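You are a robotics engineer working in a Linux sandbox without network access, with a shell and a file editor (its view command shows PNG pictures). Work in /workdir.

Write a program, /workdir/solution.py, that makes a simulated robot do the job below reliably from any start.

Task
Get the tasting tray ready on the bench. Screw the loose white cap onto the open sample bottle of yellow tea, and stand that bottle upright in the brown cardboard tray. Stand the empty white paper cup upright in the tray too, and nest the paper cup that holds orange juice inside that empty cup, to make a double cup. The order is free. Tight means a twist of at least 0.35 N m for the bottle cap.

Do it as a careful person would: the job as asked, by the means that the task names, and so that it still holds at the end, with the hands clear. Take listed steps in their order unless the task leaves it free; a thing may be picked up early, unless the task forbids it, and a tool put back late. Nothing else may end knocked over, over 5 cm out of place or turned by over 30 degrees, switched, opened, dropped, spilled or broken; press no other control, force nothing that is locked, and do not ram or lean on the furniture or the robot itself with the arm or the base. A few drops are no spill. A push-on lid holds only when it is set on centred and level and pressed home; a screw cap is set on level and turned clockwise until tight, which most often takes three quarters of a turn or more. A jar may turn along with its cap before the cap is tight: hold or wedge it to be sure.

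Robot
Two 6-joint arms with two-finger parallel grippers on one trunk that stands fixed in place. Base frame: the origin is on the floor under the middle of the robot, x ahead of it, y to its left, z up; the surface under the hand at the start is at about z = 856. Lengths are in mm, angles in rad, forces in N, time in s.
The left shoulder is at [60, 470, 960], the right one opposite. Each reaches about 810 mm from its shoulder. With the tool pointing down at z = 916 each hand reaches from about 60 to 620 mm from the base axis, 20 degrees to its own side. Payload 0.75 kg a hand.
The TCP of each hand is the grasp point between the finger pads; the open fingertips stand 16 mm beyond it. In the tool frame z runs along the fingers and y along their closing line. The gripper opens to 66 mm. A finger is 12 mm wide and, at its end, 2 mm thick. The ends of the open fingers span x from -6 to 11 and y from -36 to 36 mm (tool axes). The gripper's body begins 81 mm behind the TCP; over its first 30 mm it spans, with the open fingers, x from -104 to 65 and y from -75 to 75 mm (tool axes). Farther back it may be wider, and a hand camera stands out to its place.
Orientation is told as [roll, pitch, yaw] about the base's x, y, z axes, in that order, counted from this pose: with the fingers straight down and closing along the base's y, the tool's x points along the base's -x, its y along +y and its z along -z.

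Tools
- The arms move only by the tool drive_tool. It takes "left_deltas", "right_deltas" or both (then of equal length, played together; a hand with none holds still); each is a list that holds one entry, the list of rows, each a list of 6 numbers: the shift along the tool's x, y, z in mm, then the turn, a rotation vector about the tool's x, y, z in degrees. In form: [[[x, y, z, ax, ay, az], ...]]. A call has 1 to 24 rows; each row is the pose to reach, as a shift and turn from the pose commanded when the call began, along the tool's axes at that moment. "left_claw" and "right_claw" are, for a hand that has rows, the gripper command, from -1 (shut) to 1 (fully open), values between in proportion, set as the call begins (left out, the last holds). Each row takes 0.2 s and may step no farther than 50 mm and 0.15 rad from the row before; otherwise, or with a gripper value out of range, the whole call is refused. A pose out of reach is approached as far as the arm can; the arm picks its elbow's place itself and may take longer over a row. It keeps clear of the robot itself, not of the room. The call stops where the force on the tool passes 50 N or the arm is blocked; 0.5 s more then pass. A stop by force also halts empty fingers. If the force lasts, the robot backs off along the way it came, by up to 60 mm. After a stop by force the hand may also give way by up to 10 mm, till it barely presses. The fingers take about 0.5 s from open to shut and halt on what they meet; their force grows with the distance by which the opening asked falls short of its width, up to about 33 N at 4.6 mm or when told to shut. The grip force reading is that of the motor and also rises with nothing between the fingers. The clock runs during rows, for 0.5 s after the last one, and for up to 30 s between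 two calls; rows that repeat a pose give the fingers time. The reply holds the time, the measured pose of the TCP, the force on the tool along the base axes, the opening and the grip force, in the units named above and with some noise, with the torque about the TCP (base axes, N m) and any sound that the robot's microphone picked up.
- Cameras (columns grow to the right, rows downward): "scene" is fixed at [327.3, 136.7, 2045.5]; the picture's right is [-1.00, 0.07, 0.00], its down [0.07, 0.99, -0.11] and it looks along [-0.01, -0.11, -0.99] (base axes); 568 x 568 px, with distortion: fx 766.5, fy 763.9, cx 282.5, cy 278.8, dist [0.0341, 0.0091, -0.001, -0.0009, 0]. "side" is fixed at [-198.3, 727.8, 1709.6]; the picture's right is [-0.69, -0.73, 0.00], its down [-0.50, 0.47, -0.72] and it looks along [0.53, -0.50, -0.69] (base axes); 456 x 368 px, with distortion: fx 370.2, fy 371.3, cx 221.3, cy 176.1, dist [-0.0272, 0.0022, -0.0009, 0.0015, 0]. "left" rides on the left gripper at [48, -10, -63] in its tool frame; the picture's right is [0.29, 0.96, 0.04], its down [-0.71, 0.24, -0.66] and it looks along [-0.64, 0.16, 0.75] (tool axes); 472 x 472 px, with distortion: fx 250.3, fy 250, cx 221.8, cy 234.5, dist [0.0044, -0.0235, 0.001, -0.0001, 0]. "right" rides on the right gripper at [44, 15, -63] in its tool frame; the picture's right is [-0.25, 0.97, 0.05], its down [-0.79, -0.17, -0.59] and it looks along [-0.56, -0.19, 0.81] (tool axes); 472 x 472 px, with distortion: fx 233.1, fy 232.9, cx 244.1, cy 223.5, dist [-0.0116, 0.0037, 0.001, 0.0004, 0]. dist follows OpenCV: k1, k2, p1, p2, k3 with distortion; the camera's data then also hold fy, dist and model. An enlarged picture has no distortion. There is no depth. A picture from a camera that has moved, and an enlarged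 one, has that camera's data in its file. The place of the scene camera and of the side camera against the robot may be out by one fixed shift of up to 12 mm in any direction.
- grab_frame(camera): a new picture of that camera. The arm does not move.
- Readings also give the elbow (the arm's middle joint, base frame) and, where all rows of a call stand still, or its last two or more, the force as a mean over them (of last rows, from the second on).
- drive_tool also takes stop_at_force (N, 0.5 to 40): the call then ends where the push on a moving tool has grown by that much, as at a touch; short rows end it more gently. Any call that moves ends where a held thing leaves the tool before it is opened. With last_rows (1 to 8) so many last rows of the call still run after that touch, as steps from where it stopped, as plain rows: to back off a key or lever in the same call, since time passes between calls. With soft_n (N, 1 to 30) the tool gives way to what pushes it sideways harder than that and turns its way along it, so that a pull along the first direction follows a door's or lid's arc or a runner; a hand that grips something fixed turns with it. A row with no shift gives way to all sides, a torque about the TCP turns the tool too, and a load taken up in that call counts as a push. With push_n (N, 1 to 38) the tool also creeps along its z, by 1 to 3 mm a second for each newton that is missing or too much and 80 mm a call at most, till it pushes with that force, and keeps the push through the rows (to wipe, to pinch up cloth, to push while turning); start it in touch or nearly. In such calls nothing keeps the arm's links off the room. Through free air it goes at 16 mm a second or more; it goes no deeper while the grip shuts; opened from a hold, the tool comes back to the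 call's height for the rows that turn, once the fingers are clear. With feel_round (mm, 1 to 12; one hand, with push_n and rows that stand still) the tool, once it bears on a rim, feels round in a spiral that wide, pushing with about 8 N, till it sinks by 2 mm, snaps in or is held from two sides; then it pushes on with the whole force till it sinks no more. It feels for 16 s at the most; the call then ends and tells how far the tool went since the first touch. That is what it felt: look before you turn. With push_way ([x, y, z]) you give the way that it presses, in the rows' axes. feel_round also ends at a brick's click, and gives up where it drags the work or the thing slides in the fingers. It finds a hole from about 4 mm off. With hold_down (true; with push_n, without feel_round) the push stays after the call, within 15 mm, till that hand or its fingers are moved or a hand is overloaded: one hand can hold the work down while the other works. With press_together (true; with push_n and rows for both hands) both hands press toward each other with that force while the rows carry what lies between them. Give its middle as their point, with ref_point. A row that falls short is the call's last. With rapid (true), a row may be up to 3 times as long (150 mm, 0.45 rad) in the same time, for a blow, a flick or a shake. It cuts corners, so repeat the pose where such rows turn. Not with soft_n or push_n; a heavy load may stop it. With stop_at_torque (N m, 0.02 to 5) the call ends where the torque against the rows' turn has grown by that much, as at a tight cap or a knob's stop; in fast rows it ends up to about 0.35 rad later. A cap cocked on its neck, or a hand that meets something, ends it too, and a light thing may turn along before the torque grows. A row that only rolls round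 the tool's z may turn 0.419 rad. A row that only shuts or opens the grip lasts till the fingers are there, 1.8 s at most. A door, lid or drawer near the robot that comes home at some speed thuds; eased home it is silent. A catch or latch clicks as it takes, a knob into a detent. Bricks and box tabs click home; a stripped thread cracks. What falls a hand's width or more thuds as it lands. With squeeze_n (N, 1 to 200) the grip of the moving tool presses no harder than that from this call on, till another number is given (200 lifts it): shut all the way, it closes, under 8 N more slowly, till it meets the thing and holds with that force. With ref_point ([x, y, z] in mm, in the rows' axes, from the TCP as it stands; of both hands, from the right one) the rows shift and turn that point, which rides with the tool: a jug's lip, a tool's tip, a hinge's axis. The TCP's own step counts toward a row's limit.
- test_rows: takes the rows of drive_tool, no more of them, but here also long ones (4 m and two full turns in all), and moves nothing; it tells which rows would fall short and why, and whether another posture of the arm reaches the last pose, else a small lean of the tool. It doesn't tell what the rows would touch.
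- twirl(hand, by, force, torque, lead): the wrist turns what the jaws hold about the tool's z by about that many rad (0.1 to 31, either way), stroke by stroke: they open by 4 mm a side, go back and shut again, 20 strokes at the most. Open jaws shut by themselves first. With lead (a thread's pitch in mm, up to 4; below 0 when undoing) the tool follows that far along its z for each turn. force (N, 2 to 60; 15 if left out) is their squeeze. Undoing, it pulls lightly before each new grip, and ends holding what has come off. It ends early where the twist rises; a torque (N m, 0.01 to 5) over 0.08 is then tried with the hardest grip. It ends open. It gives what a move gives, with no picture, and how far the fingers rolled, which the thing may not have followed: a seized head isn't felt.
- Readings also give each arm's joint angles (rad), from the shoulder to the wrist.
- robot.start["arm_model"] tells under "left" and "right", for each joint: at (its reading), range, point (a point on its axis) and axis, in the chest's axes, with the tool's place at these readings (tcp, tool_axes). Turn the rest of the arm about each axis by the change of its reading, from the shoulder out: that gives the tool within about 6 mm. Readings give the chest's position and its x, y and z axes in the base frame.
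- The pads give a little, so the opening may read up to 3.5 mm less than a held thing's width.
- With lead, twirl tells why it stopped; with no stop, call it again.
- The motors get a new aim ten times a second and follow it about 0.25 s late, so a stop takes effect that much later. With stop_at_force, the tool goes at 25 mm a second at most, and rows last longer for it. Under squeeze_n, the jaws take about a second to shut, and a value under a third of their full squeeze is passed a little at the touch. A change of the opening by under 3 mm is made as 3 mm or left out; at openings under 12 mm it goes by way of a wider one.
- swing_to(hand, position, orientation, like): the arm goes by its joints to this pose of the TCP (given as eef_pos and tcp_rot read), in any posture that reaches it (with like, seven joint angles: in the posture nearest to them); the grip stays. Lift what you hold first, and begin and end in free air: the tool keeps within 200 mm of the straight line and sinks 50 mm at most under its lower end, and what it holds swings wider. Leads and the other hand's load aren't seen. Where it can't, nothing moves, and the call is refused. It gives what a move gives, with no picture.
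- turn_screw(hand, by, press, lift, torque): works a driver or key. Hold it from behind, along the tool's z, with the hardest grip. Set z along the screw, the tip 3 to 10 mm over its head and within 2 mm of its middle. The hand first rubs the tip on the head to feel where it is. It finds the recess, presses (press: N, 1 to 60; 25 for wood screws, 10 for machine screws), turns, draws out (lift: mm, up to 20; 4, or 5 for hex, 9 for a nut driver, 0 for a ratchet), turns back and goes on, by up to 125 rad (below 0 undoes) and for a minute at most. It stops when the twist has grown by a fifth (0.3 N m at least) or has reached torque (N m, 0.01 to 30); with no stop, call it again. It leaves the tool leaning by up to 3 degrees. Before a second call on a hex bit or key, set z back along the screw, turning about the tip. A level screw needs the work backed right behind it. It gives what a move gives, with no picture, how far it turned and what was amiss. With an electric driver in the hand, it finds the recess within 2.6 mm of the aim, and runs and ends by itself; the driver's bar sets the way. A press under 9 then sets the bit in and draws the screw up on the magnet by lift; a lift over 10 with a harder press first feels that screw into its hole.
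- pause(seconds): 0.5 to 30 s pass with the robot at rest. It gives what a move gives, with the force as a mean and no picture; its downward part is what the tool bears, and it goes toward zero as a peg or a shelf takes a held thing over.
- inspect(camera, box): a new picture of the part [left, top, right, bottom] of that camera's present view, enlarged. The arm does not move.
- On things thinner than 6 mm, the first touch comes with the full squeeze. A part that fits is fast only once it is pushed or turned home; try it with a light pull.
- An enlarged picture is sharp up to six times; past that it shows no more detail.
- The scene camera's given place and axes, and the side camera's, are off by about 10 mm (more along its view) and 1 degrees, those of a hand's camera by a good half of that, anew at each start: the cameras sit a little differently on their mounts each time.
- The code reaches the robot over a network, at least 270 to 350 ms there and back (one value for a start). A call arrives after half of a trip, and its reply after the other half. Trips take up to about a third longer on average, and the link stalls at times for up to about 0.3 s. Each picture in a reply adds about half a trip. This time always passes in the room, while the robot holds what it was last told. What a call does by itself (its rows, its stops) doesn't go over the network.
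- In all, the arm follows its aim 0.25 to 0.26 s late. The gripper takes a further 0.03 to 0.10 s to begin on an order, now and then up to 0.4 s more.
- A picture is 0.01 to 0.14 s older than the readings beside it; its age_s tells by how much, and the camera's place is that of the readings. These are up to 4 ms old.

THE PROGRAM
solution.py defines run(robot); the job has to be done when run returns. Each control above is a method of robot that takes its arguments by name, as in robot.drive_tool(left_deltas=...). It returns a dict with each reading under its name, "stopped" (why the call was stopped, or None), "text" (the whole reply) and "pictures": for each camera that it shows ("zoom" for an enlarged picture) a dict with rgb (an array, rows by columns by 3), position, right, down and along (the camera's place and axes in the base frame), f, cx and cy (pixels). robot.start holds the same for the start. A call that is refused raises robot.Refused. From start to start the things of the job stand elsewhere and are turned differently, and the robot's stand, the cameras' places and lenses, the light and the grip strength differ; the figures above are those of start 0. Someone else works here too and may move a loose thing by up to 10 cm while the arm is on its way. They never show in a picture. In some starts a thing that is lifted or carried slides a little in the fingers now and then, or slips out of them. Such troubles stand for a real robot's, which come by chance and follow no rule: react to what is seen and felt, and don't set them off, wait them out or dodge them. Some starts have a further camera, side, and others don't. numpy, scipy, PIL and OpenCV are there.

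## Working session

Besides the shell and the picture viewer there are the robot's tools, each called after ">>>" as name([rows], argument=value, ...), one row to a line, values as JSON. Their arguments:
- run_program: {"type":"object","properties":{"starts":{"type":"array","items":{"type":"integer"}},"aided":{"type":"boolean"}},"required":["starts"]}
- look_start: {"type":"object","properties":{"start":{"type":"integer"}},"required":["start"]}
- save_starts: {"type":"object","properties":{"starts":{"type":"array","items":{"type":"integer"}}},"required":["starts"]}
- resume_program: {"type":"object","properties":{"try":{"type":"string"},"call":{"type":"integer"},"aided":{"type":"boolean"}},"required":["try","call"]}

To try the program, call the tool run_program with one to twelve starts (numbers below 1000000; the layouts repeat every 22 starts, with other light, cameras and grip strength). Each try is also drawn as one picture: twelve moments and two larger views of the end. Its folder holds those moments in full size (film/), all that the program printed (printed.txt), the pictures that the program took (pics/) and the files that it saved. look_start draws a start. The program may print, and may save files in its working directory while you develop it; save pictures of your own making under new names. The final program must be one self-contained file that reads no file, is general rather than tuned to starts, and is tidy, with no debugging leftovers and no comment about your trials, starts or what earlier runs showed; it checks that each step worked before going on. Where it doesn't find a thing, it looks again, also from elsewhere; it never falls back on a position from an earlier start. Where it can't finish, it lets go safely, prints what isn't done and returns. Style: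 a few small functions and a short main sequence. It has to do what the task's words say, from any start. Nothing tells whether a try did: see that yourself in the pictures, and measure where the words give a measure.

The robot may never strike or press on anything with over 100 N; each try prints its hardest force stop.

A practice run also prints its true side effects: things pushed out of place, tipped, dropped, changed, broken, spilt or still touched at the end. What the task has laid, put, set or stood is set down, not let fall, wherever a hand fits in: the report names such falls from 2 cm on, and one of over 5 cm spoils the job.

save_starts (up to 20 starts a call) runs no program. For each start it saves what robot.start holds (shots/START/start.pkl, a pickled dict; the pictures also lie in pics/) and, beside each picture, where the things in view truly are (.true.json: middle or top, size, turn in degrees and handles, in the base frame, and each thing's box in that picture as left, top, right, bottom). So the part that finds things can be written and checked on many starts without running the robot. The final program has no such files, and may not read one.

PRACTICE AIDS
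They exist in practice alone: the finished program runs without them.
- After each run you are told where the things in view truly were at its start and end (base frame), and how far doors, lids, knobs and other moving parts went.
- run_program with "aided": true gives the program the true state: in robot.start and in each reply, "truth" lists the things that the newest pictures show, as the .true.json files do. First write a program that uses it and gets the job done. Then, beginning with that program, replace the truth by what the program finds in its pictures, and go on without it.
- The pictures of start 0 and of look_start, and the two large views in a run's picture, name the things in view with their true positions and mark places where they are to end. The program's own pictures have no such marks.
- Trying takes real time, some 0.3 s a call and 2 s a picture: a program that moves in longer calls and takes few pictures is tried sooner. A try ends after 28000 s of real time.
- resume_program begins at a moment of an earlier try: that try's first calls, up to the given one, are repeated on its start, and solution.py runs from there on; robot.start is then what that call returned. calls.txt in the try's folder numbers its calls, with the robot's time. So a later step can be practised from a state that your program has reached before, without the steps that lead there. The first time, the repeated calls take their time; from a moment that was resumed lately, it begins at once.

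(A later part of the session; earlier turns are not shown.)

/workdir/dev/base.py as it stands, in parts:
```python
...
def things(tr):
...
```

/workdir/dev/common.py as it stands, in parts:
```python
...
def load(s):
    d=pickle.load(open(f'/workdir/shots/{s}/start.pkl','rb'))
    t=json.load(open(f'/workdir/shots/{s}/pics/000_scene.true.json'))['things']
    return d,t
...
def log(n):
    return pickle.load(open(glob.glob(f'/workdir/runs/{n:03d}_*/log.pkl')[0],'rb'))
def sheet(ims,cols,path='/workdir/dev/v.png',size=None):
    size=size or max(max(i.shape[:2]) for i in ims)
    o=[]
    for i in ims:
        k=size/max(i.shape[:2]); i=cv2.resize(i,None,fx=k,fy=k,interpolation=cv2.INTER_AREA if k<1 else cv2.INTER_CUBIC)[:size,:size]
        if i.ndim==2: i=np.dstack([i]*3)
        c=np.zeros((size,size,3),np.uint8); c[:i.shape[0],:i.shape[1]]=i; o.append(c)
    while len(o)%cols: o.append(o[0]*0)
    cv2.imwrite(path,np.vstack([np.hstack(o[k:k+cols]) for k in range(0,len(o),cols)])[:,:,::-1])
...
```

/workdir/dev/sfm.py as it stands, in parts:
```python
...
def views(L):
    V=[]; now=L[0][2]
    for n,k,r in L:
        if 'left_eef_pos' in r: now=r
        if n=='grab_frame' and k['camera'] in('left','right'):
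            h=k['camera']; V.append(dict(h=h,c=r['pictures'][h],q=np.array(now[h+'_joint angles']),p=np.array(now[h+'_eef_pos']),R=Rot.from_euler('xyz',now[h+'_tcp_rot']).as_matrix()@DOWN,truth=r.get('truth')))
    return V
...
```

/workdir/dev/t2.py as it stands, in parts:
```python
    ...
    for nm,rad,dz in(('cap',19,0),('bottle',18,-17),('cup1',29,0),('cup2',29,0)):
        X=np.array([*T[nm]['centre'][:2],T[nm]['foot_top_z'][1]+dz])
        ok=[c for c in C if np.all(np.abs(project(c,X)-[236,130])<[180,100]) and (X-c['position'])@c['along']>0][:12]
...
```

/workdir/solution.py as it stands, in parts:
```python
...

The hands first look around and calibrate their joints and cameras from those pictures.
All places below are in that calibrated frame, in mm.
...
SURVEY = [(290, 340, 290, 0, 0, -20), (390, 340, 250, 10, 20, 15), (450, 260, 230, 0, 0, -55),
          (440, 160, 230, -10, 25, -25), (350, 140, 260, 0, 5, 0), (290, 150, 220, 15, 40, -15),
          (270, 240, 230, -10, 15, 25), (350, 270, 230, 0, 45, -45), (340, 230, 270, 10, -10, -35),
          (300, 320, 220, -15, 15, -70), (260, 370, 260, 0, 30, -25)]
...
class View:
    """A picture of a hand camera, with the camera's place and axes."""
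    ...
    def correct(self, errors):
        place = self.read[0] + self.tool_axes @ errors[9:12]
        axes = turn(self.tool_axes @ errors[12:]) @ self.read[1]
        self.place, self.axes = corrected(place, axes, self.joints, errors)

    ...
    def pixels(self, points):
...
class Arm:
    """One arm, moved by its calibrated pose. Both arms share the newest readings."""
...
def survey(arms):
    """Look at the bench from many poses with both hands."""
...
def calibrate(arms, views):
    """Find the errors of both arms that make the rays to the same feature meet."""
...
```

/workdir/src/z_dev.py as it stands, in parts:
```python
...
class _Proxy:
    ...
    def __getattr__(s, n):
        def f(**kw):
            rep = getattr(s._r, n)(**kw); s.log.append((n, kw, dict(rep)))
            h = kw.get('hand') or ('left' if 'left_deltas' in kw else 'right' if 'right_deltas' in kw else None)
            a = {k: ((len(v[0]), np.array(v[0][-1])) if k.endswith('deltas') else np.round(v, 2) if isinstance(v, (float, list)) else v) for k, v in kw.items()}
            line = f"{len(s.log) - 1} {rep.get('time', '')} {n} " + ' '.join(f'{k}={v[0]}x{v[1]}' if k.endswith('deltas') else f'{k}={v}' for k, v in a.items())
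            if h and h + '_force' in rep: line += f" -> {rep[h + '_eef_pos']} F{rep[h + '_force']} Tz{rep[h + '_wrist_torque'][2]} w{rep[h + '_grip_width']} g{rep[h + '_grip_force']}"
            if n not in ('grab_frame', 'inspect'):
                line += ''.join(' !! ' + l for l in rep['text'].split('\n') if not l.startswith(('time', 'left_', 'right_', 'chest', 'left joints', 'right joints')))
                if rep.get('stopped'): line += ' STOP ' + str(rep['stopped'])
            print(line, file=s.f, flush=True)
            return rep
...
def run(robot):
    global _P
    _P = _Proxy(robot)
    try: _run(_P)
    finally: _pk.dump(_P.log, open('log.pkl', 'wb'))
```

>>> run_program(starts=[0,1,4,5,6,9,10,11,13,14,16,19])

```text
start 0: the program ran to its end; ended at 46 s after 34 calls; force stops 0; side effects: none; picture: runs/006_start0/film.png
truly, at the start (base frame, mm): tea sample bottle middle [491.0, 264.0, 929.0], turned -98.0 degrees; delivery tray top [467.0, 33.0, 861.0], turned -15.0 degrees; paper tasting cup middle [326.0, -186.0, 889.0], turned 69.0 degrees; paper tasting cup middle [495.0, -265.0, 889.0], turned 23.0 degrees; bottle cap middle [624.0, 652.0, 1049.0], turned -101.0 degrees; cardboard delivery tray middle [467.0, 33.0, 886.0], turned -15.0 degrees; bottle cap middle [647.0, 751.0, 1054.0], turned -76.0 degrees; orange juice bottle middle [624.0, 652.0, 955.0], turned -101.0 degrees; peach tea bottle middle [647.0, 751.0, 957.0], turned -76.0 degrees; bottle cap middle [662.0, 551.0, 1054.0], turned -91.0 degrees; delivery card middle [580.0, -132.0, 856.0], turned -71.0 degrees; bottle cap middle [382.0, 214.0, 864.0], turned -98.0 degrees; oolong tea bottle middle [662.0, 551.0, 957.0], turned -91.0 degrees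; tag drawer middle [394.0, 540.0, 730.0], slid to 0.0 (shut 0.0, open 330.0); spares drawer middle [376.0, -246.0, 730.0], slid to 0.0 (shut 0.0, open 330.0)
truly, at the end (base frame, mm): tea sample bottle middle [491.0, 264.0, 929.0], turned -98.0 degrees; delivery tray top [467.0, 33.0, 861.0], turned -15.0 degrees; paper tasting cup middle [326.0, -186.0, 889.0], turned 69.0 degrees; paper tasting cup middle [495.0, -265.0, 889.0], turned 23.0 degrees; bottle cap middle [382.0, 214.0, 864.0], turned -98.0 degrees; spares drawer middle [376.0, -246.0, 730.0], slid to 0.0 (shut 0.0, open 330.0); sponge middle [614.0, -414.0, 872.0]; bottle cap middle [662.0, 551.0, 1054.0], turned -91.0 degrees; tag drawer middle [394.0, 540.0, 730.0], slid to 0.0 (shut 0.0, open 330.0)
truly, parts that move: tag drawer slides from 0 (shut) to 330 (open) mm: 0 at the start, 0 to 0 on the way, 0 at the end; spares drawer slides from 0 (shut) to 330 (open) mm: 0 at the start, 0 to 0 on the way, 0 at the end; stationery drawer slides from 0 (shut) to 330 (open) mm: 0 at the start, 0 to 0 on the way, 0 at the end; print button slides from 0 (shut) to 3 (open) mm: -0 at the start, -0 to -0 on the way, -0 at the end; kitchen scale tare button slides from 0 (shut) to 2 (open) mm: -0 at the start, -0 to -0 on the way, -0 at the end; sticker roll lid turns from 0 (shut) to 105 (open) degrees: -0 at the start, -0 to -0 on the way, -0 at the end; power button slides from 0 (shut) to 3 (open) mm: -0 at the start, -0 to -0 on the way, -0 at the end

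start 1: the program ran to its end; ended at 44 s after 34 calls; force stops 0; side effects: none; picture: runs/006_start1/film.png
truly, at the start (base frame, mm): tea sample bottle middle [485.0, 227.0, 929.0], turned 162.0 degrees; delivery tray top [451.0, 49.0, 860.0], turned 11.0 degrees; paper tasting cup middle [324.0, -157.0, 889.0], turned 125.0 degrees; paper tasting cup middle [446.0, -145.0, 889.0], turned 9.0 degrees; bottle cap middle [327.0, 264.0, 864.0], turned -38.0 degrees; cardboard delivery tray middle [451.0, 49.0, 885.0], turned 11.0 degrees; delivery card middle [555.0, -50.0, 856.0], turned -75.0 degrees; stationery drawer middle [365.0, 168.0, 729.0], slid to 0.0 (shut 0.0, open 330.0); spares drawer middle [382.0, -225.0, 729.0], slid to 0.0 (shut 0.0, open 330.0); kitchen scale tare button middle [654.0, -115.0, 874.0], slid to -0.0 (shut 0.0, open 2.0)
truly, at the end (base frame, mm): tea sample bottle middle [485.0, 227.0, 929.0], turned 162.0 degrees; delivery tray top [451.0, 49.0, 860.0], turned 11.0 degrees; paper tasting cup middle [324.0, -157.0, 889.0], turned 125.0 degrees; paper tasting cup middle [446.0, -145.0, 889.0], turned 9.0 degrees; bottle cap middle [327.0, 264.0, 864.0], turned -38.0 degrees; bottle cap middle [615.0, 590.0, 1053.0], turned -88.0 degrees; spares drawer middle [382.0, -225.0, 729.0], slid to 0.0 (shut 0.0, open 330.0); tag drawer middle [348.0, 561.0, 729.0], slid to 0.0 (shut 0.0, open 330.0); bottle cap middle [571.0, 688.0, 1048.0], turned -98.0 degrees
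truly, parts that move: stationery drawer slides from 0 (shut) to 330 (open) mm: 0 at the start, 0 to 0 on the way, 0 at the end; spares drawer slides from 0 (shut) to 330 (open) mm: 0 at the start, 0 to 0 on the way, 0 at the end; kitchen scale tare button slides from 0 (shut) to 2 (open) mm: -0 at the start, -0 to -0 on the way, -0 at the end; print button slides from 0 (shut) to 3 (open) mm: -0 at the start, -0 to -0 on the way, -0 at the end; power button slides from 0 (shut) to 3 (open) mm: -0 at the start, -0 to -0 on the way, -0 at the end; tag drawer slides from 0 (shut) to 330 (open) mm: 0 at the start, 0 to 0 on the way, 0 at the end

start 4: the program ran to its end; ended at 45 s after 34 calls; force stops 0; side effects: none; picture: runs/006_start4/film.png
truly, at the start (base frame, mm): tea sample bottle middle [461.0, 280.0, 932.0], turned -177.0 degrees; delivery tray top [435.0, 64.0, 863.0], turned 2.0 degrees; paper tasting cup middle [284.0, -220.0, 892.0], turned 67.0 degrees; paper tasting cup middle [502.0, -224.0, 892.0], turned -111.0 degrees; bottle cap middle [599.0, 666.0, 1052.0], turned -102.0 degrees; bottle cap middle [622.0, 765.0, 1057.0], turned -77.0 degrees; cardboard delivery tray middle [435.0, 64.0, 888.0], turned 2.0 degrees; orange juice bottle middle [599.0, 666.0, 958.0], turned -102.0 degrees; peach tea bottle middle [622.0, 765.0, 960.0], turned -77.0 degrees; bottle cap middle [635.0, 565.0, 1057.0], turned -92.0 degrees; delivery card middle [567.0, -93.0, 859.0], turned -76.0 degrees; bottle cap middle [317.0, 207.0, 867.0], turned -54.0 degrees; oolong tea bottle middle [635.0, 565.0, 960.0], turned -92.0 degrees; spares drawer middle [340.0, -229.0, 733.0], slid to 0.0 (shut 0.0, open 330.0); tag drawer middle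 [367.0, 557.0, 733.0], slid to 0.0 (shut 0.0, open 330.0)
truly, at the end (base frame, mm): tea sample bottle middle [461.0, 280.0, 932.0], turned -177.0 degrees; delivery tray top [435.0, 64.0, 863.0], turned 2.0 degrees; paper tasting cup middle [284.0, -220.0, 892.0], turned 67.0 degrees; paper tasting cup middle [502.0, -224.0, 892.0], turned -111.0 degrees; bottle cap middle [317.0, 207.0, 867.0], turned -54.0 degrees; sponge middle [578.0, -408.0, 875.0]; spares drawer middle [340.0, -229.0, 733.0], slid to 0.0 (shut 0.0, open 330.0); bottle cap middle [635.0, 565.0, 1057.0], turned -92.0 degrees; cardboard delivery tray middle [435.0, 64.0, 888.0], turned 2.0 degrees
truly, parts that move: spares drawer slides from 0 (shut) to 330 (open) mm: 0 at the start, 0 to 0 on the way, 0 at the end; tag drawer slides from 0 (shut) to 330 (open) mm: 0 at the start, 0 to 0 on the way, 0 at the end; print button slides from 0 (shut) to 3 (open) mm: -0 at the start, -0 to -0 on the way, -0 at the end; stationery drawer slides from 0 (shut) to 330 (open) mm: 0 at the start, 0 to 0 on the way, 0 at the end; sticker roll lid turns from 0 (shut) to 105 (open) degrees: -0 at the start, -0 to -0 on the way, -0 at the end; power button slides from 0 (shut) to 3 (open) mm: -0 at the start, -0 to -0 on the way, -0 at the end; kitchen scale tare button slides from 0 (shut) to 2 (open) mm: -0 at the start, -0 to -0 on the way, -0 at the end

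start 5: the program ran to its end; ended at 42 s after 34 calls; force stops 0; side effects: none; picture: runs/006_start5/film.png
truly, at the start (base frame, mm): tea sample bottle middle [398.0, 219.0, 930.0], turned 141.0 degrees; delivery tray top [422.0, 30.0, 860.0], turned -3.0 degrees; paper tasting cup middle [373.0, -183.0, 890.0], turned 33.0 degrees; paper tasting cup middle [391.0, -295.0, 890.0], turned 76.0 degrees; bottle cap middle [327.0, 185.0, 865.0], turned -147.0 degrees; cardboard delivery tray middle [422.0, 30.0, 882.0], turned -3.0 degrees; delivery card middle [524.0, -167.0, 857.0], turned -25.0 degrees; stationery drawer middle [340.0, 137.0, 730.0], slid to 0.0 (shut 0.0, open 330.0); kitchen scale tare button middle [592.0, -41.0, 875.0], slid to -0.0 (shut 0.0, open 2.0); spares drawer middle [342.0, -257.0, 730.0], slid to 0.0 (shut 0.0, open 330.0); sponge middle [522.0, -397.0, 873.0]
truly, at the end (base frame, mm): tea sample bottle middle [398.0, 219.0, 930.0], turned 141.0 degrees; delivery tray top [422.0, 30.0, 860.0], turned -3.0 degrees; paper tasting cup middle [373.0, -183.0, 890.0], turned 33.0 degrees; paper tasting cup middle [391.0, -295.0, 890.0], turned 76.0 degrees; bottle cap middle [327.0, 185.0, 865.0], turned -147.0 degrees; sponge middle [522.0, -397.0, 873.0]; spares drawer middle [342.0, -257.0, 730.0], slid to 0.0 (shut 0.0, open 330.0); bottle cap middle [565.0, 648.0, 1049.0], turned -100.0 degrees; oolong tea bottle middle [606.0, 548.0, 958.0], turned -90.0 degrees; delivery card middle [524.0, -167.0, 857.0], turned -25.0 degrees; tag drawer middle [338.0, 530.0, 730.0], slid to 0.0 (shut 0.0, open 330.0); orange juice bottle middle [565.0, 648.0, 955.0], turned -100.0 degrees
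truly, parts that move: stationery drawer slides from 0 (shut) to 330 (open) mm: 0 at the start, 0 to 0 on the way, 0 at the end; kitchen scale tare button slides from 0 (shut) to 2 (open) mm: -0 at the start, -0 to -0 on the way, -0 at the end; spares drawer slides from 0 (shut) to 330 (open) mm: 0 at the start, 0 to 0 on the way, 0 at the end; print button slides from 0 (shut) to 3 (open) mm: -0 at the start, -0 to -0 on the way, -0 at the end; sticker roll lid turns from 0 (shut) to 105 (open) degrees: -0 at the start, -0 to -0 on the way, -0 at the end; power button slides from 0 (shut) to 3 (open) mm: -0 at the start, -0 to -0 on the way, -0 at the end; tag drawer slides from 0 (shut) to 330 (open) mm: 0 at the start, 0 to 0 on the way, 0 at the end

start 6: the program ran to its end; ended at 45 s after 34 calls; force stops 0; side effects: none; picture: runs/006_start6/film.png
truly, at the start (base frame, mm): tea sample bottle middle [468.0, 164.0, 925.0], turned 158.0 degrees; delivery tray top [431.0, -51.0, 856.0], turned 14.0 degrees; paper tasting cup middle [306.0, -321.0, 885.0], turned -151.0 degrees; paper tasting cup middle [406.0, -323.0, 885.0], turned 122.0 degrees; bottle cap middle [603.0, 662.0, 1049.0], turned -73.0 degrees; bottle cap middle [586.0, 561.0, 1044.0], turned -98.0 degrees; peach tea bottle middle [603.0, 662.0, 953.0], turned -73.0 degrees; orange juice bottle middle [586.0, 561.0, 950.0], turned -98.0 degrees; cardboard delivery tray middle [431.0, -51.0, 880.0], turned 14.0 degrees; bottle cap middle [629.0, 463.0, 1049.0], turned -88.0 degrees; delivery card middle [557.0, -239.0, 852.0], turned -128.0 degrees; oolong tea bottle middle [629.0, 463.0, 953.0], turned -88.0 degrees; kitchen scale tare button middle [624.0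, -178.0, 870.0], slid to -0.0 (shut 0.0, open 2.0); sponge middle [544.0, -460.0, 868.0]; bottle cap middle [340.0, 69.0, 860.0], turned -90.0 degrees; spares drawer middle [385.0, -348.0, 725.0], slid to 0.0 (shut 0.0, open 330.0)
truly, at the end (base frame, mm): tea sample bottle middle [468.0, 164.0, 925.0], turned 158.0 degrees; delivery tray top [431.0, -51.0, 856.0], turned 14.0 degrees; paper tasting cup middle [306.0, -321.0, 885.0], turned -151.0 degrees; paper tasting cup middle [406.0, -323.0, 885.0], turned 122.0 degrees; bottle cap middle [586.0, 561.0, 1044.0], turned -98.0 degrees; bottle cap middle [629.0, 463.0, 1049.0], turned -88.0 degrees; sponge middle [544.0, -460.0, 868.0]; bottle cap middle [340.0, 69.0, 860.0], turned -90.0 degrees; tag drawer middle [362.0, 438.0, 725.0], slid to 0.0 (shut 0.0, open 330.0); orange juice bottle middle [586.0, 561.0, 950.0], turned -98.0 degrees; spares drawer middle [385.0, -348.0, 725.0], slid to 0.0 (shut 0.0, open 330.0); oolong tea bottle middle [629.0, 463.0, 953.0], turned -88.0 degrees; delivery card middle [557.0, -239.0, 852.0], turned -128.0 degrees; cardboard delivery tray middle [431.0, -51.0, 880.0], turned 14.0 degrees
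truly, parts that move: kitchen scale tare button slides from 0 (shut) to 2 (open) mm: -0 at the start, -0 to -0 on the way, -0 at the end; spares drawer slides from 0 (shut) to 330 (open) mm: 0 at the start, 0 to 0 on the way, 0 at the end; tag drawer slides from 0 (shut) to 330 (open) mm: 0 at the start, 0 to 0 on the way, 0 at the end; stationery drawer slides from 0 (shut) to 330 (open) mm: 0 at the start, 0 to 0 on the way, 0 at the end

start 9: the program ran to its end; ended at 43 s after 34 calls; force stops 0; side effects: none; picture: runs/006_start9/film.png
truly, at the start (base frame, mm): tea sample bottle middle [421.0, 242.0, 923.0], turned 73.0 degrees; delivery tray top [488.0, -48.0, 854.0], turned 5.0 degrees; paper tasting cup middle [465.0, -242.0, 883.0], turned 71.0 degrees; paper tasting cup middle [365.0, -272.0, 883.0], turned 148.0 degrees; bottle cap middle [347.0, 79.0, 858.0], turned -148.0 degrees; cardboard delivery tray middle [488.0, -48.0, 878.0], turned 5.0 degrees; delivery card middle [590.0, -222.0, 850.0], turned -85.0 degrees; spares drawer middle [403.0, -332.0, 724.0], slid to 0.0 (shut 0.0, open 330.0); stationery drawer middle [410.0, 62.0, 724.0], slid to 0.0 (shut 0.0, open 330.0)
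truly, at the end (base frame, mm): tea sample bottle middle [421.0, 242.0, 923.0], turned 73.0 degrees; delivery tray top [488.0, -48.0, 854.0], turned 5.0 degrees; paper tasting cup middle [465.0, -242.0, 883.0], turned 71.0 degrees; paper tasting cup middle [365.0, -272.0, 883.0], turned 148.0 degrees; bottle cap middle [347.0, 79.0, 858.0], turned -148.0 degrees; spares drawer middle [403.0, -332.0, 724.0], slid to 0.0 (shut 0.0, open 330.0); sponge middle [584.0, -505.0, 866.0]; tag drawer middle [418.0, 455.0, 724.0], slid to 0.0 (shut 0.0, open 330.0)
truly, parts that move: spares drawer slides from 0 (shut) to 330 (open) mm: 0 at the start, 0 to 0 on the way, 0 at the end; stationery drawer slides from 0 (shut) to 330 (open) mm: 0 at the start, 0 to 0 on the way, 0 at the end; tag drawer slides from 0 (shut) to 330 (open) mm: 0 at the start, 0 to 0 on the way, 0 at the end; kitchen scale tare button slides from 0 (shut) to 2 (open) mm: -0 at the start, -0 to -0 on the way, -0 at the end; print button slides from 0 (shut) to 3 (open) mm: -0 at the start, -0 to -0 on the way, -0 at the end; power button slides from 0 (shut) to 3 (open) mm: -0 at the start, -0 to -0 on the way, -0 at the end

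start 10: the program ran to its end; ended at 47 s after 34 calls; force stops 0; side effects: none; picture: runs/006_start10/film.png
truly, at the start (base frame, mm): tea sample bottle middle [500.0, 226.0, 936.0], turned 14.0 degrees; delivery tray top [431.0, -5.0, 866.0], turned 9.0 degrees; paper tasting cup middle [405.0, -178.0, 896.0], turned -143.0 degrees; paper tasting cup middle [376.0, -257.0, 896.0], turned 66.0 degrees; bottle cap middle [581.0, 651.0, 1055.0], turned -100.0 degrees; bottle cap middle [600.0, 751.0, 1060.0], turned -75.0 degrees; orange juice bottle middle [581.0, 651.0, 961.0], turned -100.0 degrees; peach tea bottle middle [600.0, 751.0, 964.0], turned -75.0 degrees; cardboard delivery tray middle [431.0, -5.0, 890.0], turned 9.0 degrees; bottle cap middle [622.0, 551.0, 1060.0], turned -90.0 degrees; oolong tea bottle middle [622.0, 551.0, 964.0], turned -90.0 degrees; delivery card middle [546.0, -149.0, 862.0], turned -74.0 degrees; tag drawer middle [354.0, 532.0, 736.0], slid to 0.0 (shut 0.0, open 330.0); spares drawer middle [360.0, -254.0, 736.0], slid to 0.0 (shut 0.0, open 330.0)
truly, at the end (base frame, mm): tea sample bottle middle [500.0, 226.0, 936.0], turned 14.0 degrees; delivery tray top [431.0, -5.0, 866.0], turned 9.0 degrees; paper tasting cup middle [405.0, -178.0, 896.0], turned -143.0 degrees; paper tasting cup middle [376.0, -257.0, 896.0], turned 66.0 degrees; bottle cap middle [269.0, 252.0, 871.0], turned -89.0 degrees; bottle cap middle [622.0, 551.0, 1060.0], turned -90.0 degrees; spares drawer middle [360.0, -254.0, 736.0], slid to 0.0 (shut 0.0, open 330.0); sponge middle [596.0, -432.0, 879.0]; tag drawer middle [354.0, 532.0, 736.0], slid to 0.0 (shut 0.0, open 330.0); bottle cap middle [581.0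, 651.0, 1055.0], turned -100.0 degrees; delivery card middle [546.0, -149.0, 862.0], turned -74.0 degrees; oolong tea bottle middle [622.0, 551.0, 964.0], turned -90.0 degrees
truly, parts that move: tag drawer slides from 0 (shut) to 330 (open) mm: 0 at the start, 0 to 0 on the way, 0 at the end; spares drawer slides from 0 (shut) to 330 (open) mm: 0 at the start, 0 to 0 on the way, 0 at the end; stationery drawer slides from 0 (shut) to 330 (open) mm: 0 at the start, 0 to 0 on the way, 0 at the end; kitchen scale tare button slides from 0 (shut) to 2 (open) mm: -0 at the start, -0 to -0 on the way, -0 at the end; print button slides from 0 (shut) to 3 (open) mm: -0 at the start, -0 to -0 on the way, -0 at the end; power button slides from 0 (shut) to 3 (open) mm: -0 at the start, -0 to -0 on the way, -0 at the end

start 11: the program ran to its end; ended at 48 s after 34 calls; force stops 0; side effects: none; picture: runs/006_start11/film.png
truly, at the start (base frame, mm): tea sample bottle middle [443.0, 237.0, 927.0], turned 87.0 degrees; delivery tray top [426.0, -15.0, 858.0], turned -5.0 degrees; paper tasting cup middle [354.0, -191.0, 887.0], turned 4.0 degrees; paper tasting cup middle [308.0, -252.0, 887.0], turned 83.0 degrees; bottle cap middle [605.0, 698.0, 1051.0], turned -75.0 degrees; bottle cap middle [584.0, 599.0, 1046.0], turned -100.0 degrees; cardboard delivery tray middle [426.0, -15.0, 880.0], turned -5.0 degrees; peach tea bottle middle [605.0, 698.0, 955.0], turned -75.0 degrees; orange juice bottle middle [584.0, 599.0, 953.0], turned -100.0 degrees; bottle cap middle [336.0, 129.0, 862.0], turned -97.0 degrees; bottle cap middle [623.0, 498.0, 1051.0], turned -90.0 degrees; oolong tea bottle middle [623.0, 498.0, 955.0], turned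 -90.0 degrees; delivery card middle [569.0, -182.0, 854.0], turned -95.0 degrees; stationery drawer middle [352.0, 90.0, 728.0], slid to 0.0 (shut 0.0, open 330.0); tag drawer middle [355.0, 484.0, 728.0], slid to 0.0 (shut 0.0, open 330.0); spares drawer middle [349.0, -303.0, 728.0], slid to 0.0 (shut 0.0, open 330.0)
truly, at the end (base frame, mm): tea sample bottle middle [443.0, 237.0, 927.0], turned 87.0 degrees; delivery tray top [426.0, -15.0, 858.0], turned -5.0 degrees; paper tasting cup middle [354.0, -191.0, 887.0], turned 4.0 degrees; paper tasting cup middle [308.0, -252.0, 887.0], turned 83.0 degrees; sponge middle [491.0, -436.0, 870.0]; bottle cap middle [336.0, 129.0, 862.0], turned -97.0 degrees; bottle cap middle [623.0, 498.0, 1051.0], turned -90.0 degrees; bottle cap middle [584.0, 599.0, 1046.0], turned -100.0 degrees; spares drawer middle [349.0, -303.0, 728.0], slid to 0.0 (shut 0.0, open 330.0); oolong tea bottle middle [623.0, 498.0, 955.0], turned -90.0 degrees; orange juice bottle middle [584.0, 599.0, 953.0], turned -100.0 degrees
truly, parts that move: stationery drawer slides from 0 (shut) to 330 (open) mm: 0 at the start, 0 to 0 on the way, 0 at the end; tag drawer slides from 0 (shut) to 330 (open) mm: 0 at the start, 0 to 0 on the way, 0 at the end; spares drawer slides from 0 (shut) to 330 (open) mm: 0 at the start, 0 to 0 on the way, 0 at the end; kitchen scale tare button slides from 0 (shut) to 2 (open) mm: -0 at the start, -0 to -0 on the way, -0 at the end; print button slides from 0 (shut) to 3 (open) mm: -0 at the start, -0 to -0 on the way, -0 at the end; power button slides from 0 (shut) to 3 (open) mm: -0 at the start, -0 to -0 on the way, -0 at the end; sticker roll lid turns from 0 (shut) to 105 (open) degrees: -0 at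 the start, -0 to -0 on the way, -0 at the end

start 13: the program ran to its end; ended at 45 s after 34 calls; force stops 0; side effects: none; picture: runs/006_start13/film.png
truly, at the start (base frame, mm): tea sample bottle middle [461.0, 296.0, 937.0], turned -61.0 degrees; delivery tray top [460.0, 118.0, 868.0], turned 0.0 degrees; paper tasting cup middle [361.0, -103.0, 897.0], turned -177.0 degrees; paper tasting cup middle [332.0, -19.0, 897.0], turned -159.0 degrees; bottle cap middle [351.0, 245.0, 872.0], turned -126.0 degrees; cardboard delivery tray middle [460.0, 118.0, 893.0], turned 0.0 degrees; delivery card middle [576.0, 23.0, 864.0], turned -101.0 degrees; spares drawer middle [376.0, -147.0, 737.0], slid to 0.0 (shut 0.0, open 330.0); stationery drawer middle [389.0, 246.0, 737.0], slid to 0.0 (shut 0.0, open 330.0)
truly, at the end (base frame, mm): tea sample bottle middle [461.0, 296.0, 937.0], turned -61.0 degrees; delivery tray top [460.0, 118.0, 868.0], turned 0.0 degrees; paper tasting cup middle [361.0, -103.0, 897.0], turned -177.0 degrees; paper tasting cup middle [332.0, -19.0, 897.0], turned -159.0 degrees; bottle cap middle [351.0, 245.0, 872.0], turned -126.0 degrees; cardboard delivery tray middle [460.0, 118.0, 893.0], turned 0.0 degrees; sponge middle [580.0, -335.0, 880.0]; stationery drawer middle [389.0, 246.0, 737.0], slid to 0.0 (shut 0.0, open 330.0)
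truly, parts that move: spares drawer slides from 0 (shut) to 330 (open) mm: 0 at the start, 0 to 0 on the way, 0 at the end; stationery drawer slides from 0 (shut) to 330 (open) mm: 0 at the start, 0 to 0 on the way, 0 at the end; kitchen scale tare button slides from 0 (shut) to 2 (open) mm: -0 at the start, -0 to -0 on the way, -0 at the end; print button slides from 0 (shut) to 3 (open) mm: -0 at the start, -0 to -0 on the way, -0 at the end; sticker roll lid turns from 0 (shut) to 105 (open) degrees: -0 at the start, -0 to -0 on the way, -0 at the end; power button slides from 0 (shut) to 3 (open) mm: -0 at the start, -0 to -0 on the way, -0 at the end

start 14: the program ran to its end; ended at 45 s after 34 calls; force stops 0; side effects: none; picture: runs/006_start14/film.png
truly, at the start (base frame, mm): tea sample bottle middle [419.0, 33.0, 938.0], turned -65.0 degrees; delivery tray top [429.0, -100.0, 869.0], turned -12.0 degrees; paper tasting cup middle [348.0, -303.0, 898.0], turned -49.0 degrees; paper tasting cup middle [464.0, -321.0, 898.0], turned -125.0 degrees; bottle cap middle [612.0, 519.0, 1057.0], turned -101.0 degrees; cardboard delivery tray middle [429.0, -100.0, 894.0], turned -12.0 degrees; bottle cap middle [651.0, 418.0, 1062.0], turned -91.0 degrees; bottle cap middle [633.0, 618.0, 1062.0], turned -76.0 degrees; orange juice bottle middle [612.0, 519.0, 963.0], turned -101.0 degrees; oolong tea bottle middle [651.0, 418.0, 966.0], turned -91.0 degrees; delivery card middle [600.0, -230.0, 865.0], turned -99.0 degrees; peach tea bottle middle [633.0, 618.0, 966.0], turned -76.0 degrees; bottle cap middle [315.0, 37.0, 873.0], turned -108.0 degrees; spares drawer middle [372.0, -382.0, 738.0], slid to 0.0 (shut 0.0, open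 330.0); tag drawer middle [382.0, 405.0, 738.0], slid to 0.0 (shut 0.0, open 330.0)
truly, at the end (base frame, mm): tea sample bottle middle [419.0, 33.0, 938.0], turned -65.0 degrees; delivery tray top [429.0, -100.0, 869.0], turned -12.0 degrees; paper tasting cup middle [348.0, -303.0, 898.0], turned -49.0 degrees; paper tasting cup middle [464.0, -321.0, 898.0], turned -125.0 degrees; bottle cap middle [612.0, 519.0, 1057.0], turned -101.0 degrees; bottle cap middle [651.0, 418.0, 1062.0], turned -91.0 degrees; cardboard delivery tray middle [429.0, -100.0, 894.0], turned -12.0 degrees; tag drawer middle [382.0, 405.0, 738.0], slid to 0.0 (shut 0.0, open 330.0); spares drawer middle [372.0, -382.0, 738.0], slid to 0.0 (shut 0.0, open 330.0); orange juice bottle middle [612.0, 519.0, 963.0], turned -101.0 degrees; bottle cap middle [315.0, 37.0, 873.0], turned -108.0 degrees; oolong tea bottle middle [651.0, 418.0, 966.0], turned -91.0 degrees; bottle cap middle [633.0, 618.0, 1062.0], turned -76.0 degrees
truly, parts that move: spares drawer slides from 0 (shut) to 330 (open) mm: 0 at the start, 0 to 0 on the way, 0 at the end; tag drawer slides from 0 (shut) to 330 (open) mm: 0 at the start, 0 to 0 on the way, 0 at the end; kitchen scale tare button slides from 0 (shut) to 2 (open) mm: -0 at the start, -0 to -0 on the way, -0 at the end; power button slides from 0 (shut) to 3 (open) mm: -0 at the start, -0 to -0 on the way, -0 at the end; stationery drawer slides from 0 (shut) to 330 (open) mm: 0 at the start, 0 to 0 on the way, 0 at the end

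start 16: the program ran to its end; ended at 43 s after 34 calls; force stops 0; side effects: none; picture: runs/006_start16/film.png
truly, at the start (base frame, mm): tea sample bottle middle [481.0, 246.0, 940.0], turned 25.0 degrees; delivery tray top [524.0, 44.0, 871.0], turned 3.0 degrees; paper tasting cup middle [431.0, -138.0, 900.0], turned 176.0 degrees; paper tasting cup middle [404.0, -234.0, 900.0], turned -23.0 degrees; bottle cap middle [603.0, 677.0, 1059.0], turned -93.0 degrees; cardboard delivery tray middle [524.0, 44.0, 895.0], turned 3.0 degrees; bottle cap middle [611.0, 778.0, 1064.0], turned -68.0 degrees; orange juice bottle middle [603.0, 677.0, 965.0], turned -93.0 degrees; peach tea bottle middle [611.0, 778.0, 968.0], turned -68.0 degrees; bottle cap middle [654.0, 582.0, 1064.0], turned -83.0 degrees; tag drawer middle [390.0, 535.0, 740.0], slid to 0.0 (shut 0.0, open 330.0); bottle cap middle [391.0, 232.0, 875.0], turned -34.0 degrees; oolong tea bottle middle [654.0, 582.0, 968.0], turned -83.0 degrees; spares drawer middle [481.0, -247.0, 740.0], slid to 0.0 (shut 0.0, open 330.0)
truly, at the end (base frame, mm): tea sample bottle middle [481.0, 246.0, 940.0], turned 25.0 degrees; delivery tray top [524.0, 44.0, 871.0], turned 3.0 degrees; paper tasting cup middle [431.0, -138.0, 900.0], turned 176.0 degrees; paper tasting cup middle [404.0, -234.0, 900.0], turned -23.0 degrees; bottle cap middle [391.0, 232.0, 875.0], turned -34.0 degrees; tag drawer middle [390.0, 535.0, 740.0], slid to 0.0 (shut 0.0, open 330.0)
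truly, parts that move: tag drawer slides from 0 (shut) to 330 (open) mm: 0 at the start, 0 to 0 on the way, 0 at the end; spares drawer slides from 0 (shut) to 330 (open) mm: 0 at the start, 0 to 0 on the way, 0 at the end; stationery drawer slides from 0 (shut) to 330 (open) mm: 0 at the start, 0 to 0 on the way, 0 at the end; kitchen scale tare button slides from 0 (shut) to 2 (open) mm: -0 at the start, -0 to -0 on the way, -0 at the end

start 19: the program ran to its end; ended at 46 s after 34 calls; force stops 0; side effects: none; picture: runs/006_start19/film.png
truly, at the start (base frame, mm): tea sample bottle middle [498.0, 171.0, 942.0], turned -78.0 degrees; delivery tray top [448.0, -122.0, 873.0], turned -13.0 degrees; paper tasting cup middle [416.0, -241.0, 902.0], turned -99.0 degrees; paper tasting cup middle [327.0, -366.0, 902.0], turned 50.0 degrees; cardboard delivery tray middle [448.0, -122.0, 898.0], turned -13.0 degrees; bottle cap middle [690.0, 492.0, 1061.0], turned -106.0 degrees; orange juice bottle middle [690.0, 492.0, 967.0], turned -106.0 degrees; bottle cap middle [719.0, 388.0, 1066.0], turned -96.0 degrees; bottle cap middle [414.0, 34.0, 877.0], turned -82.0 degrees; bottle cap middle [720.0, 589.0, 1066.0], turned -81.0 degrees; oolong tea bottle middle [719.0, 388.0, 970.0], turned -96.0 degrees; peach tea bottle middle [720.0, 589.0, 970.0], turned -81.0 degrees; tag drawer middle [451.0, 399.0, 742.0], slid to 0.0 (shut 0.0, open 330.0); delivery card middle [605.0, -301.0, 869.0], turned -77.0 degrees; stationery drawer middle [411.0, 8.0, 742.0], slid to 0.0 (shut 0.0, open 330.0); spares drawer middle [371.0, -383.0, 742.0], slid to 0.0 (shut 0.0, open 330.0)
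truly, at the end (base frame, mm): tea sample bottle middle [498.0, 171.0, 942.0], turned -78.0 degrees; delivery tray top [448.0, -122.0, 873.0], turned -13.0 degrees; paper tasting cup middle [416.0, -241.0, 902.0], turned -99.0 degrees; paper tasting cup middle [327.0, -366.0, 902.0], turned 50.0 degrees; cardboard delivery tray middle [448.0, -122.0, 898.0], turned -13.0 degrees; spares drawer middle [371.0, -383.0, 742.0], slid to 0.0 (shut 0.0, open 330.0); sponge middle [564.0, -518.0, 885.0]; delivery card middle [605.0, -301.0, 869.0], turned -77.0 degrees; tag drawer middle [451.0, 399.0, 742.0], slid to 0.0 (shut 0.0, open 330.0); bottle cap middle [414.0, 34.0, 877.0], turned -82.0 degrees
truly, parts that move: tag drawer slides from 0 (shut) to 330 (open) mm: 0 at the start, 0 to 0 on the way, 0 at the end; stationery drawer slides from 0 (shut) to 330 (open) mm: 0 at the start, 0 to 0 on the way, 0 at the end; spares drawer slides from 0 (shut) to 330 (open) mm: 0 at the start, 0 to 0 on the way, 0 at the end; power button slides from 0 (shut) to 3 (open) mm: -0 at the start, -0 to -0 on the way, -0 at the end; kitchen scale tare button slides from 0 (shut) to 2 (open) mm: -0 at the start, -0 to -0 on the way, -0 at the end
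```

```bash
cd /workdir
cat > dev/rp.py <<'E'
import sys,time; sys.path.insert(0,'/workdir/dev')
from common import *
np.set_printoptions(suppress=True,precision=1,linewidth=200)
def note(*a): pass
for _f in sorted(glob.glob('/workdir/src/[a-y]_*.py')): exec(compile(open(_f).read(),_f,'exec'))
class Fake:
    def __init__(s,L): s.start=L[0][2]
def truth(run):
    st=int(run.rstrip('/').split('start')[1])%22; T={}
    for s in (st,st+22):
        for f in glob.glob(f'/workdir/shots/{s}/pics/*scene.true.json'): T={**things(json.load(open(f))),**T}
    if 'cap' not in T: T['cap']=dict(centre=[269,252,871],foot_top_z=[862,879])
    return T
def replay(run,fresh=False):
    L=pickle.load(open(run+'/log.pkl','rb')); rd=dict(L[0][2]); arms=[Arm(Fake(L),s,rd) for s in('left','right')]; V=[]
    for i,(n,k,r) in enumerate(L):
        if 'left_eef_pos' in r: rd.update(r)
        if n in('grab_frame','inspect') and k['camera'] in('left','right'):
            v=View(arms[k['camera']=='right'],list(r['pictures'].values())[0]); v.n=i; v.rd=dict(rd); v.truth=r.get('truth'); V.append(v)
    n=2*len(SURVEY)
    if fresh or not os.path.exists(run+'/err.npy'):
        t=time.time(); k=calibrate(arms,V[:n]); print(run,'matches',k,'%.1fs'%(time.time()-t)); np.save(run+'/err.npy',[a.errors for a in arms])
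    for a,e in zip(arms,np.load(run+'/err.npy')): a.errors=e
    for v in V: v.correct(v.arm.errors)
    return L,arms,V
def runs(*ns): return [f for n in ns for f in sorted(glob.glob(f'/workdir/runs/{n:03d}_*'),key=lambda s:int(s.split('start')[1]))]
E
python3 - <<'E'
import sys; sys.path.insert(0,'dev')
from rp import *
ims=[]
for f in runs(6):
    L,arms,V=replay(f); T=truth(f); z=T['tray']['foot_top_z'][0]
    g=np.stack(np.meshgrid(np.arange(170,720,2.),np.arange(-500,500,2.),[z],indexing='ij'),-1)[:,:,0]
    S=[]
    for v in V:
        im=cv2.remap(v.rgb,v.pixels(g),None,cv2.INTER_LINEAR).astype(float); im[im.max(2)<45]=np.nan
        S.append(im/np.nanmedian(im[60:220],axis=(0,1))*128)
    ims.append(np.clip(np.nan_to_num(np.nanmedian(S,0)),0,255).astype(np.uint8))
    if 'start13' in f: sheet([v.rgb for v in V],8,'dev/h.png',236)
cv2.imwrite('dev/v.png',np.vstack([np.hstack(ims[k:k+3]) for k in range(0,12,3)])[:,:,::-1])
E
```

```text
/workdir/runs/006_start0 matches 5236 5.0s
/workdir/runs/006_start1 matches 2765 4.0s
/workdir/runs/006_start4 matches 3123 3.9s
/workdir/runs/006_start5 matches 3379 4.4s
/workdir/runs/006_start6 matches 4338 4.2s
/workdir/runs/006_start9 matches 4003 4.5s
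/workdir/runs/006_start10 matches 4043 4.8s
/workdir/runs/006_start11 matches 4859 4.3s
/workdir/runs/006_start13 matches 3237 4.0s
/workdir/runs/006_start14 matches 2836 3.6s
/workdir/runs/006_start16 matches 3142 3.6s
/workdir/runs/006_start19 matches 3560 4.1s<stdin>:11: RuntimeWarning: All-NaN slice encountered
```

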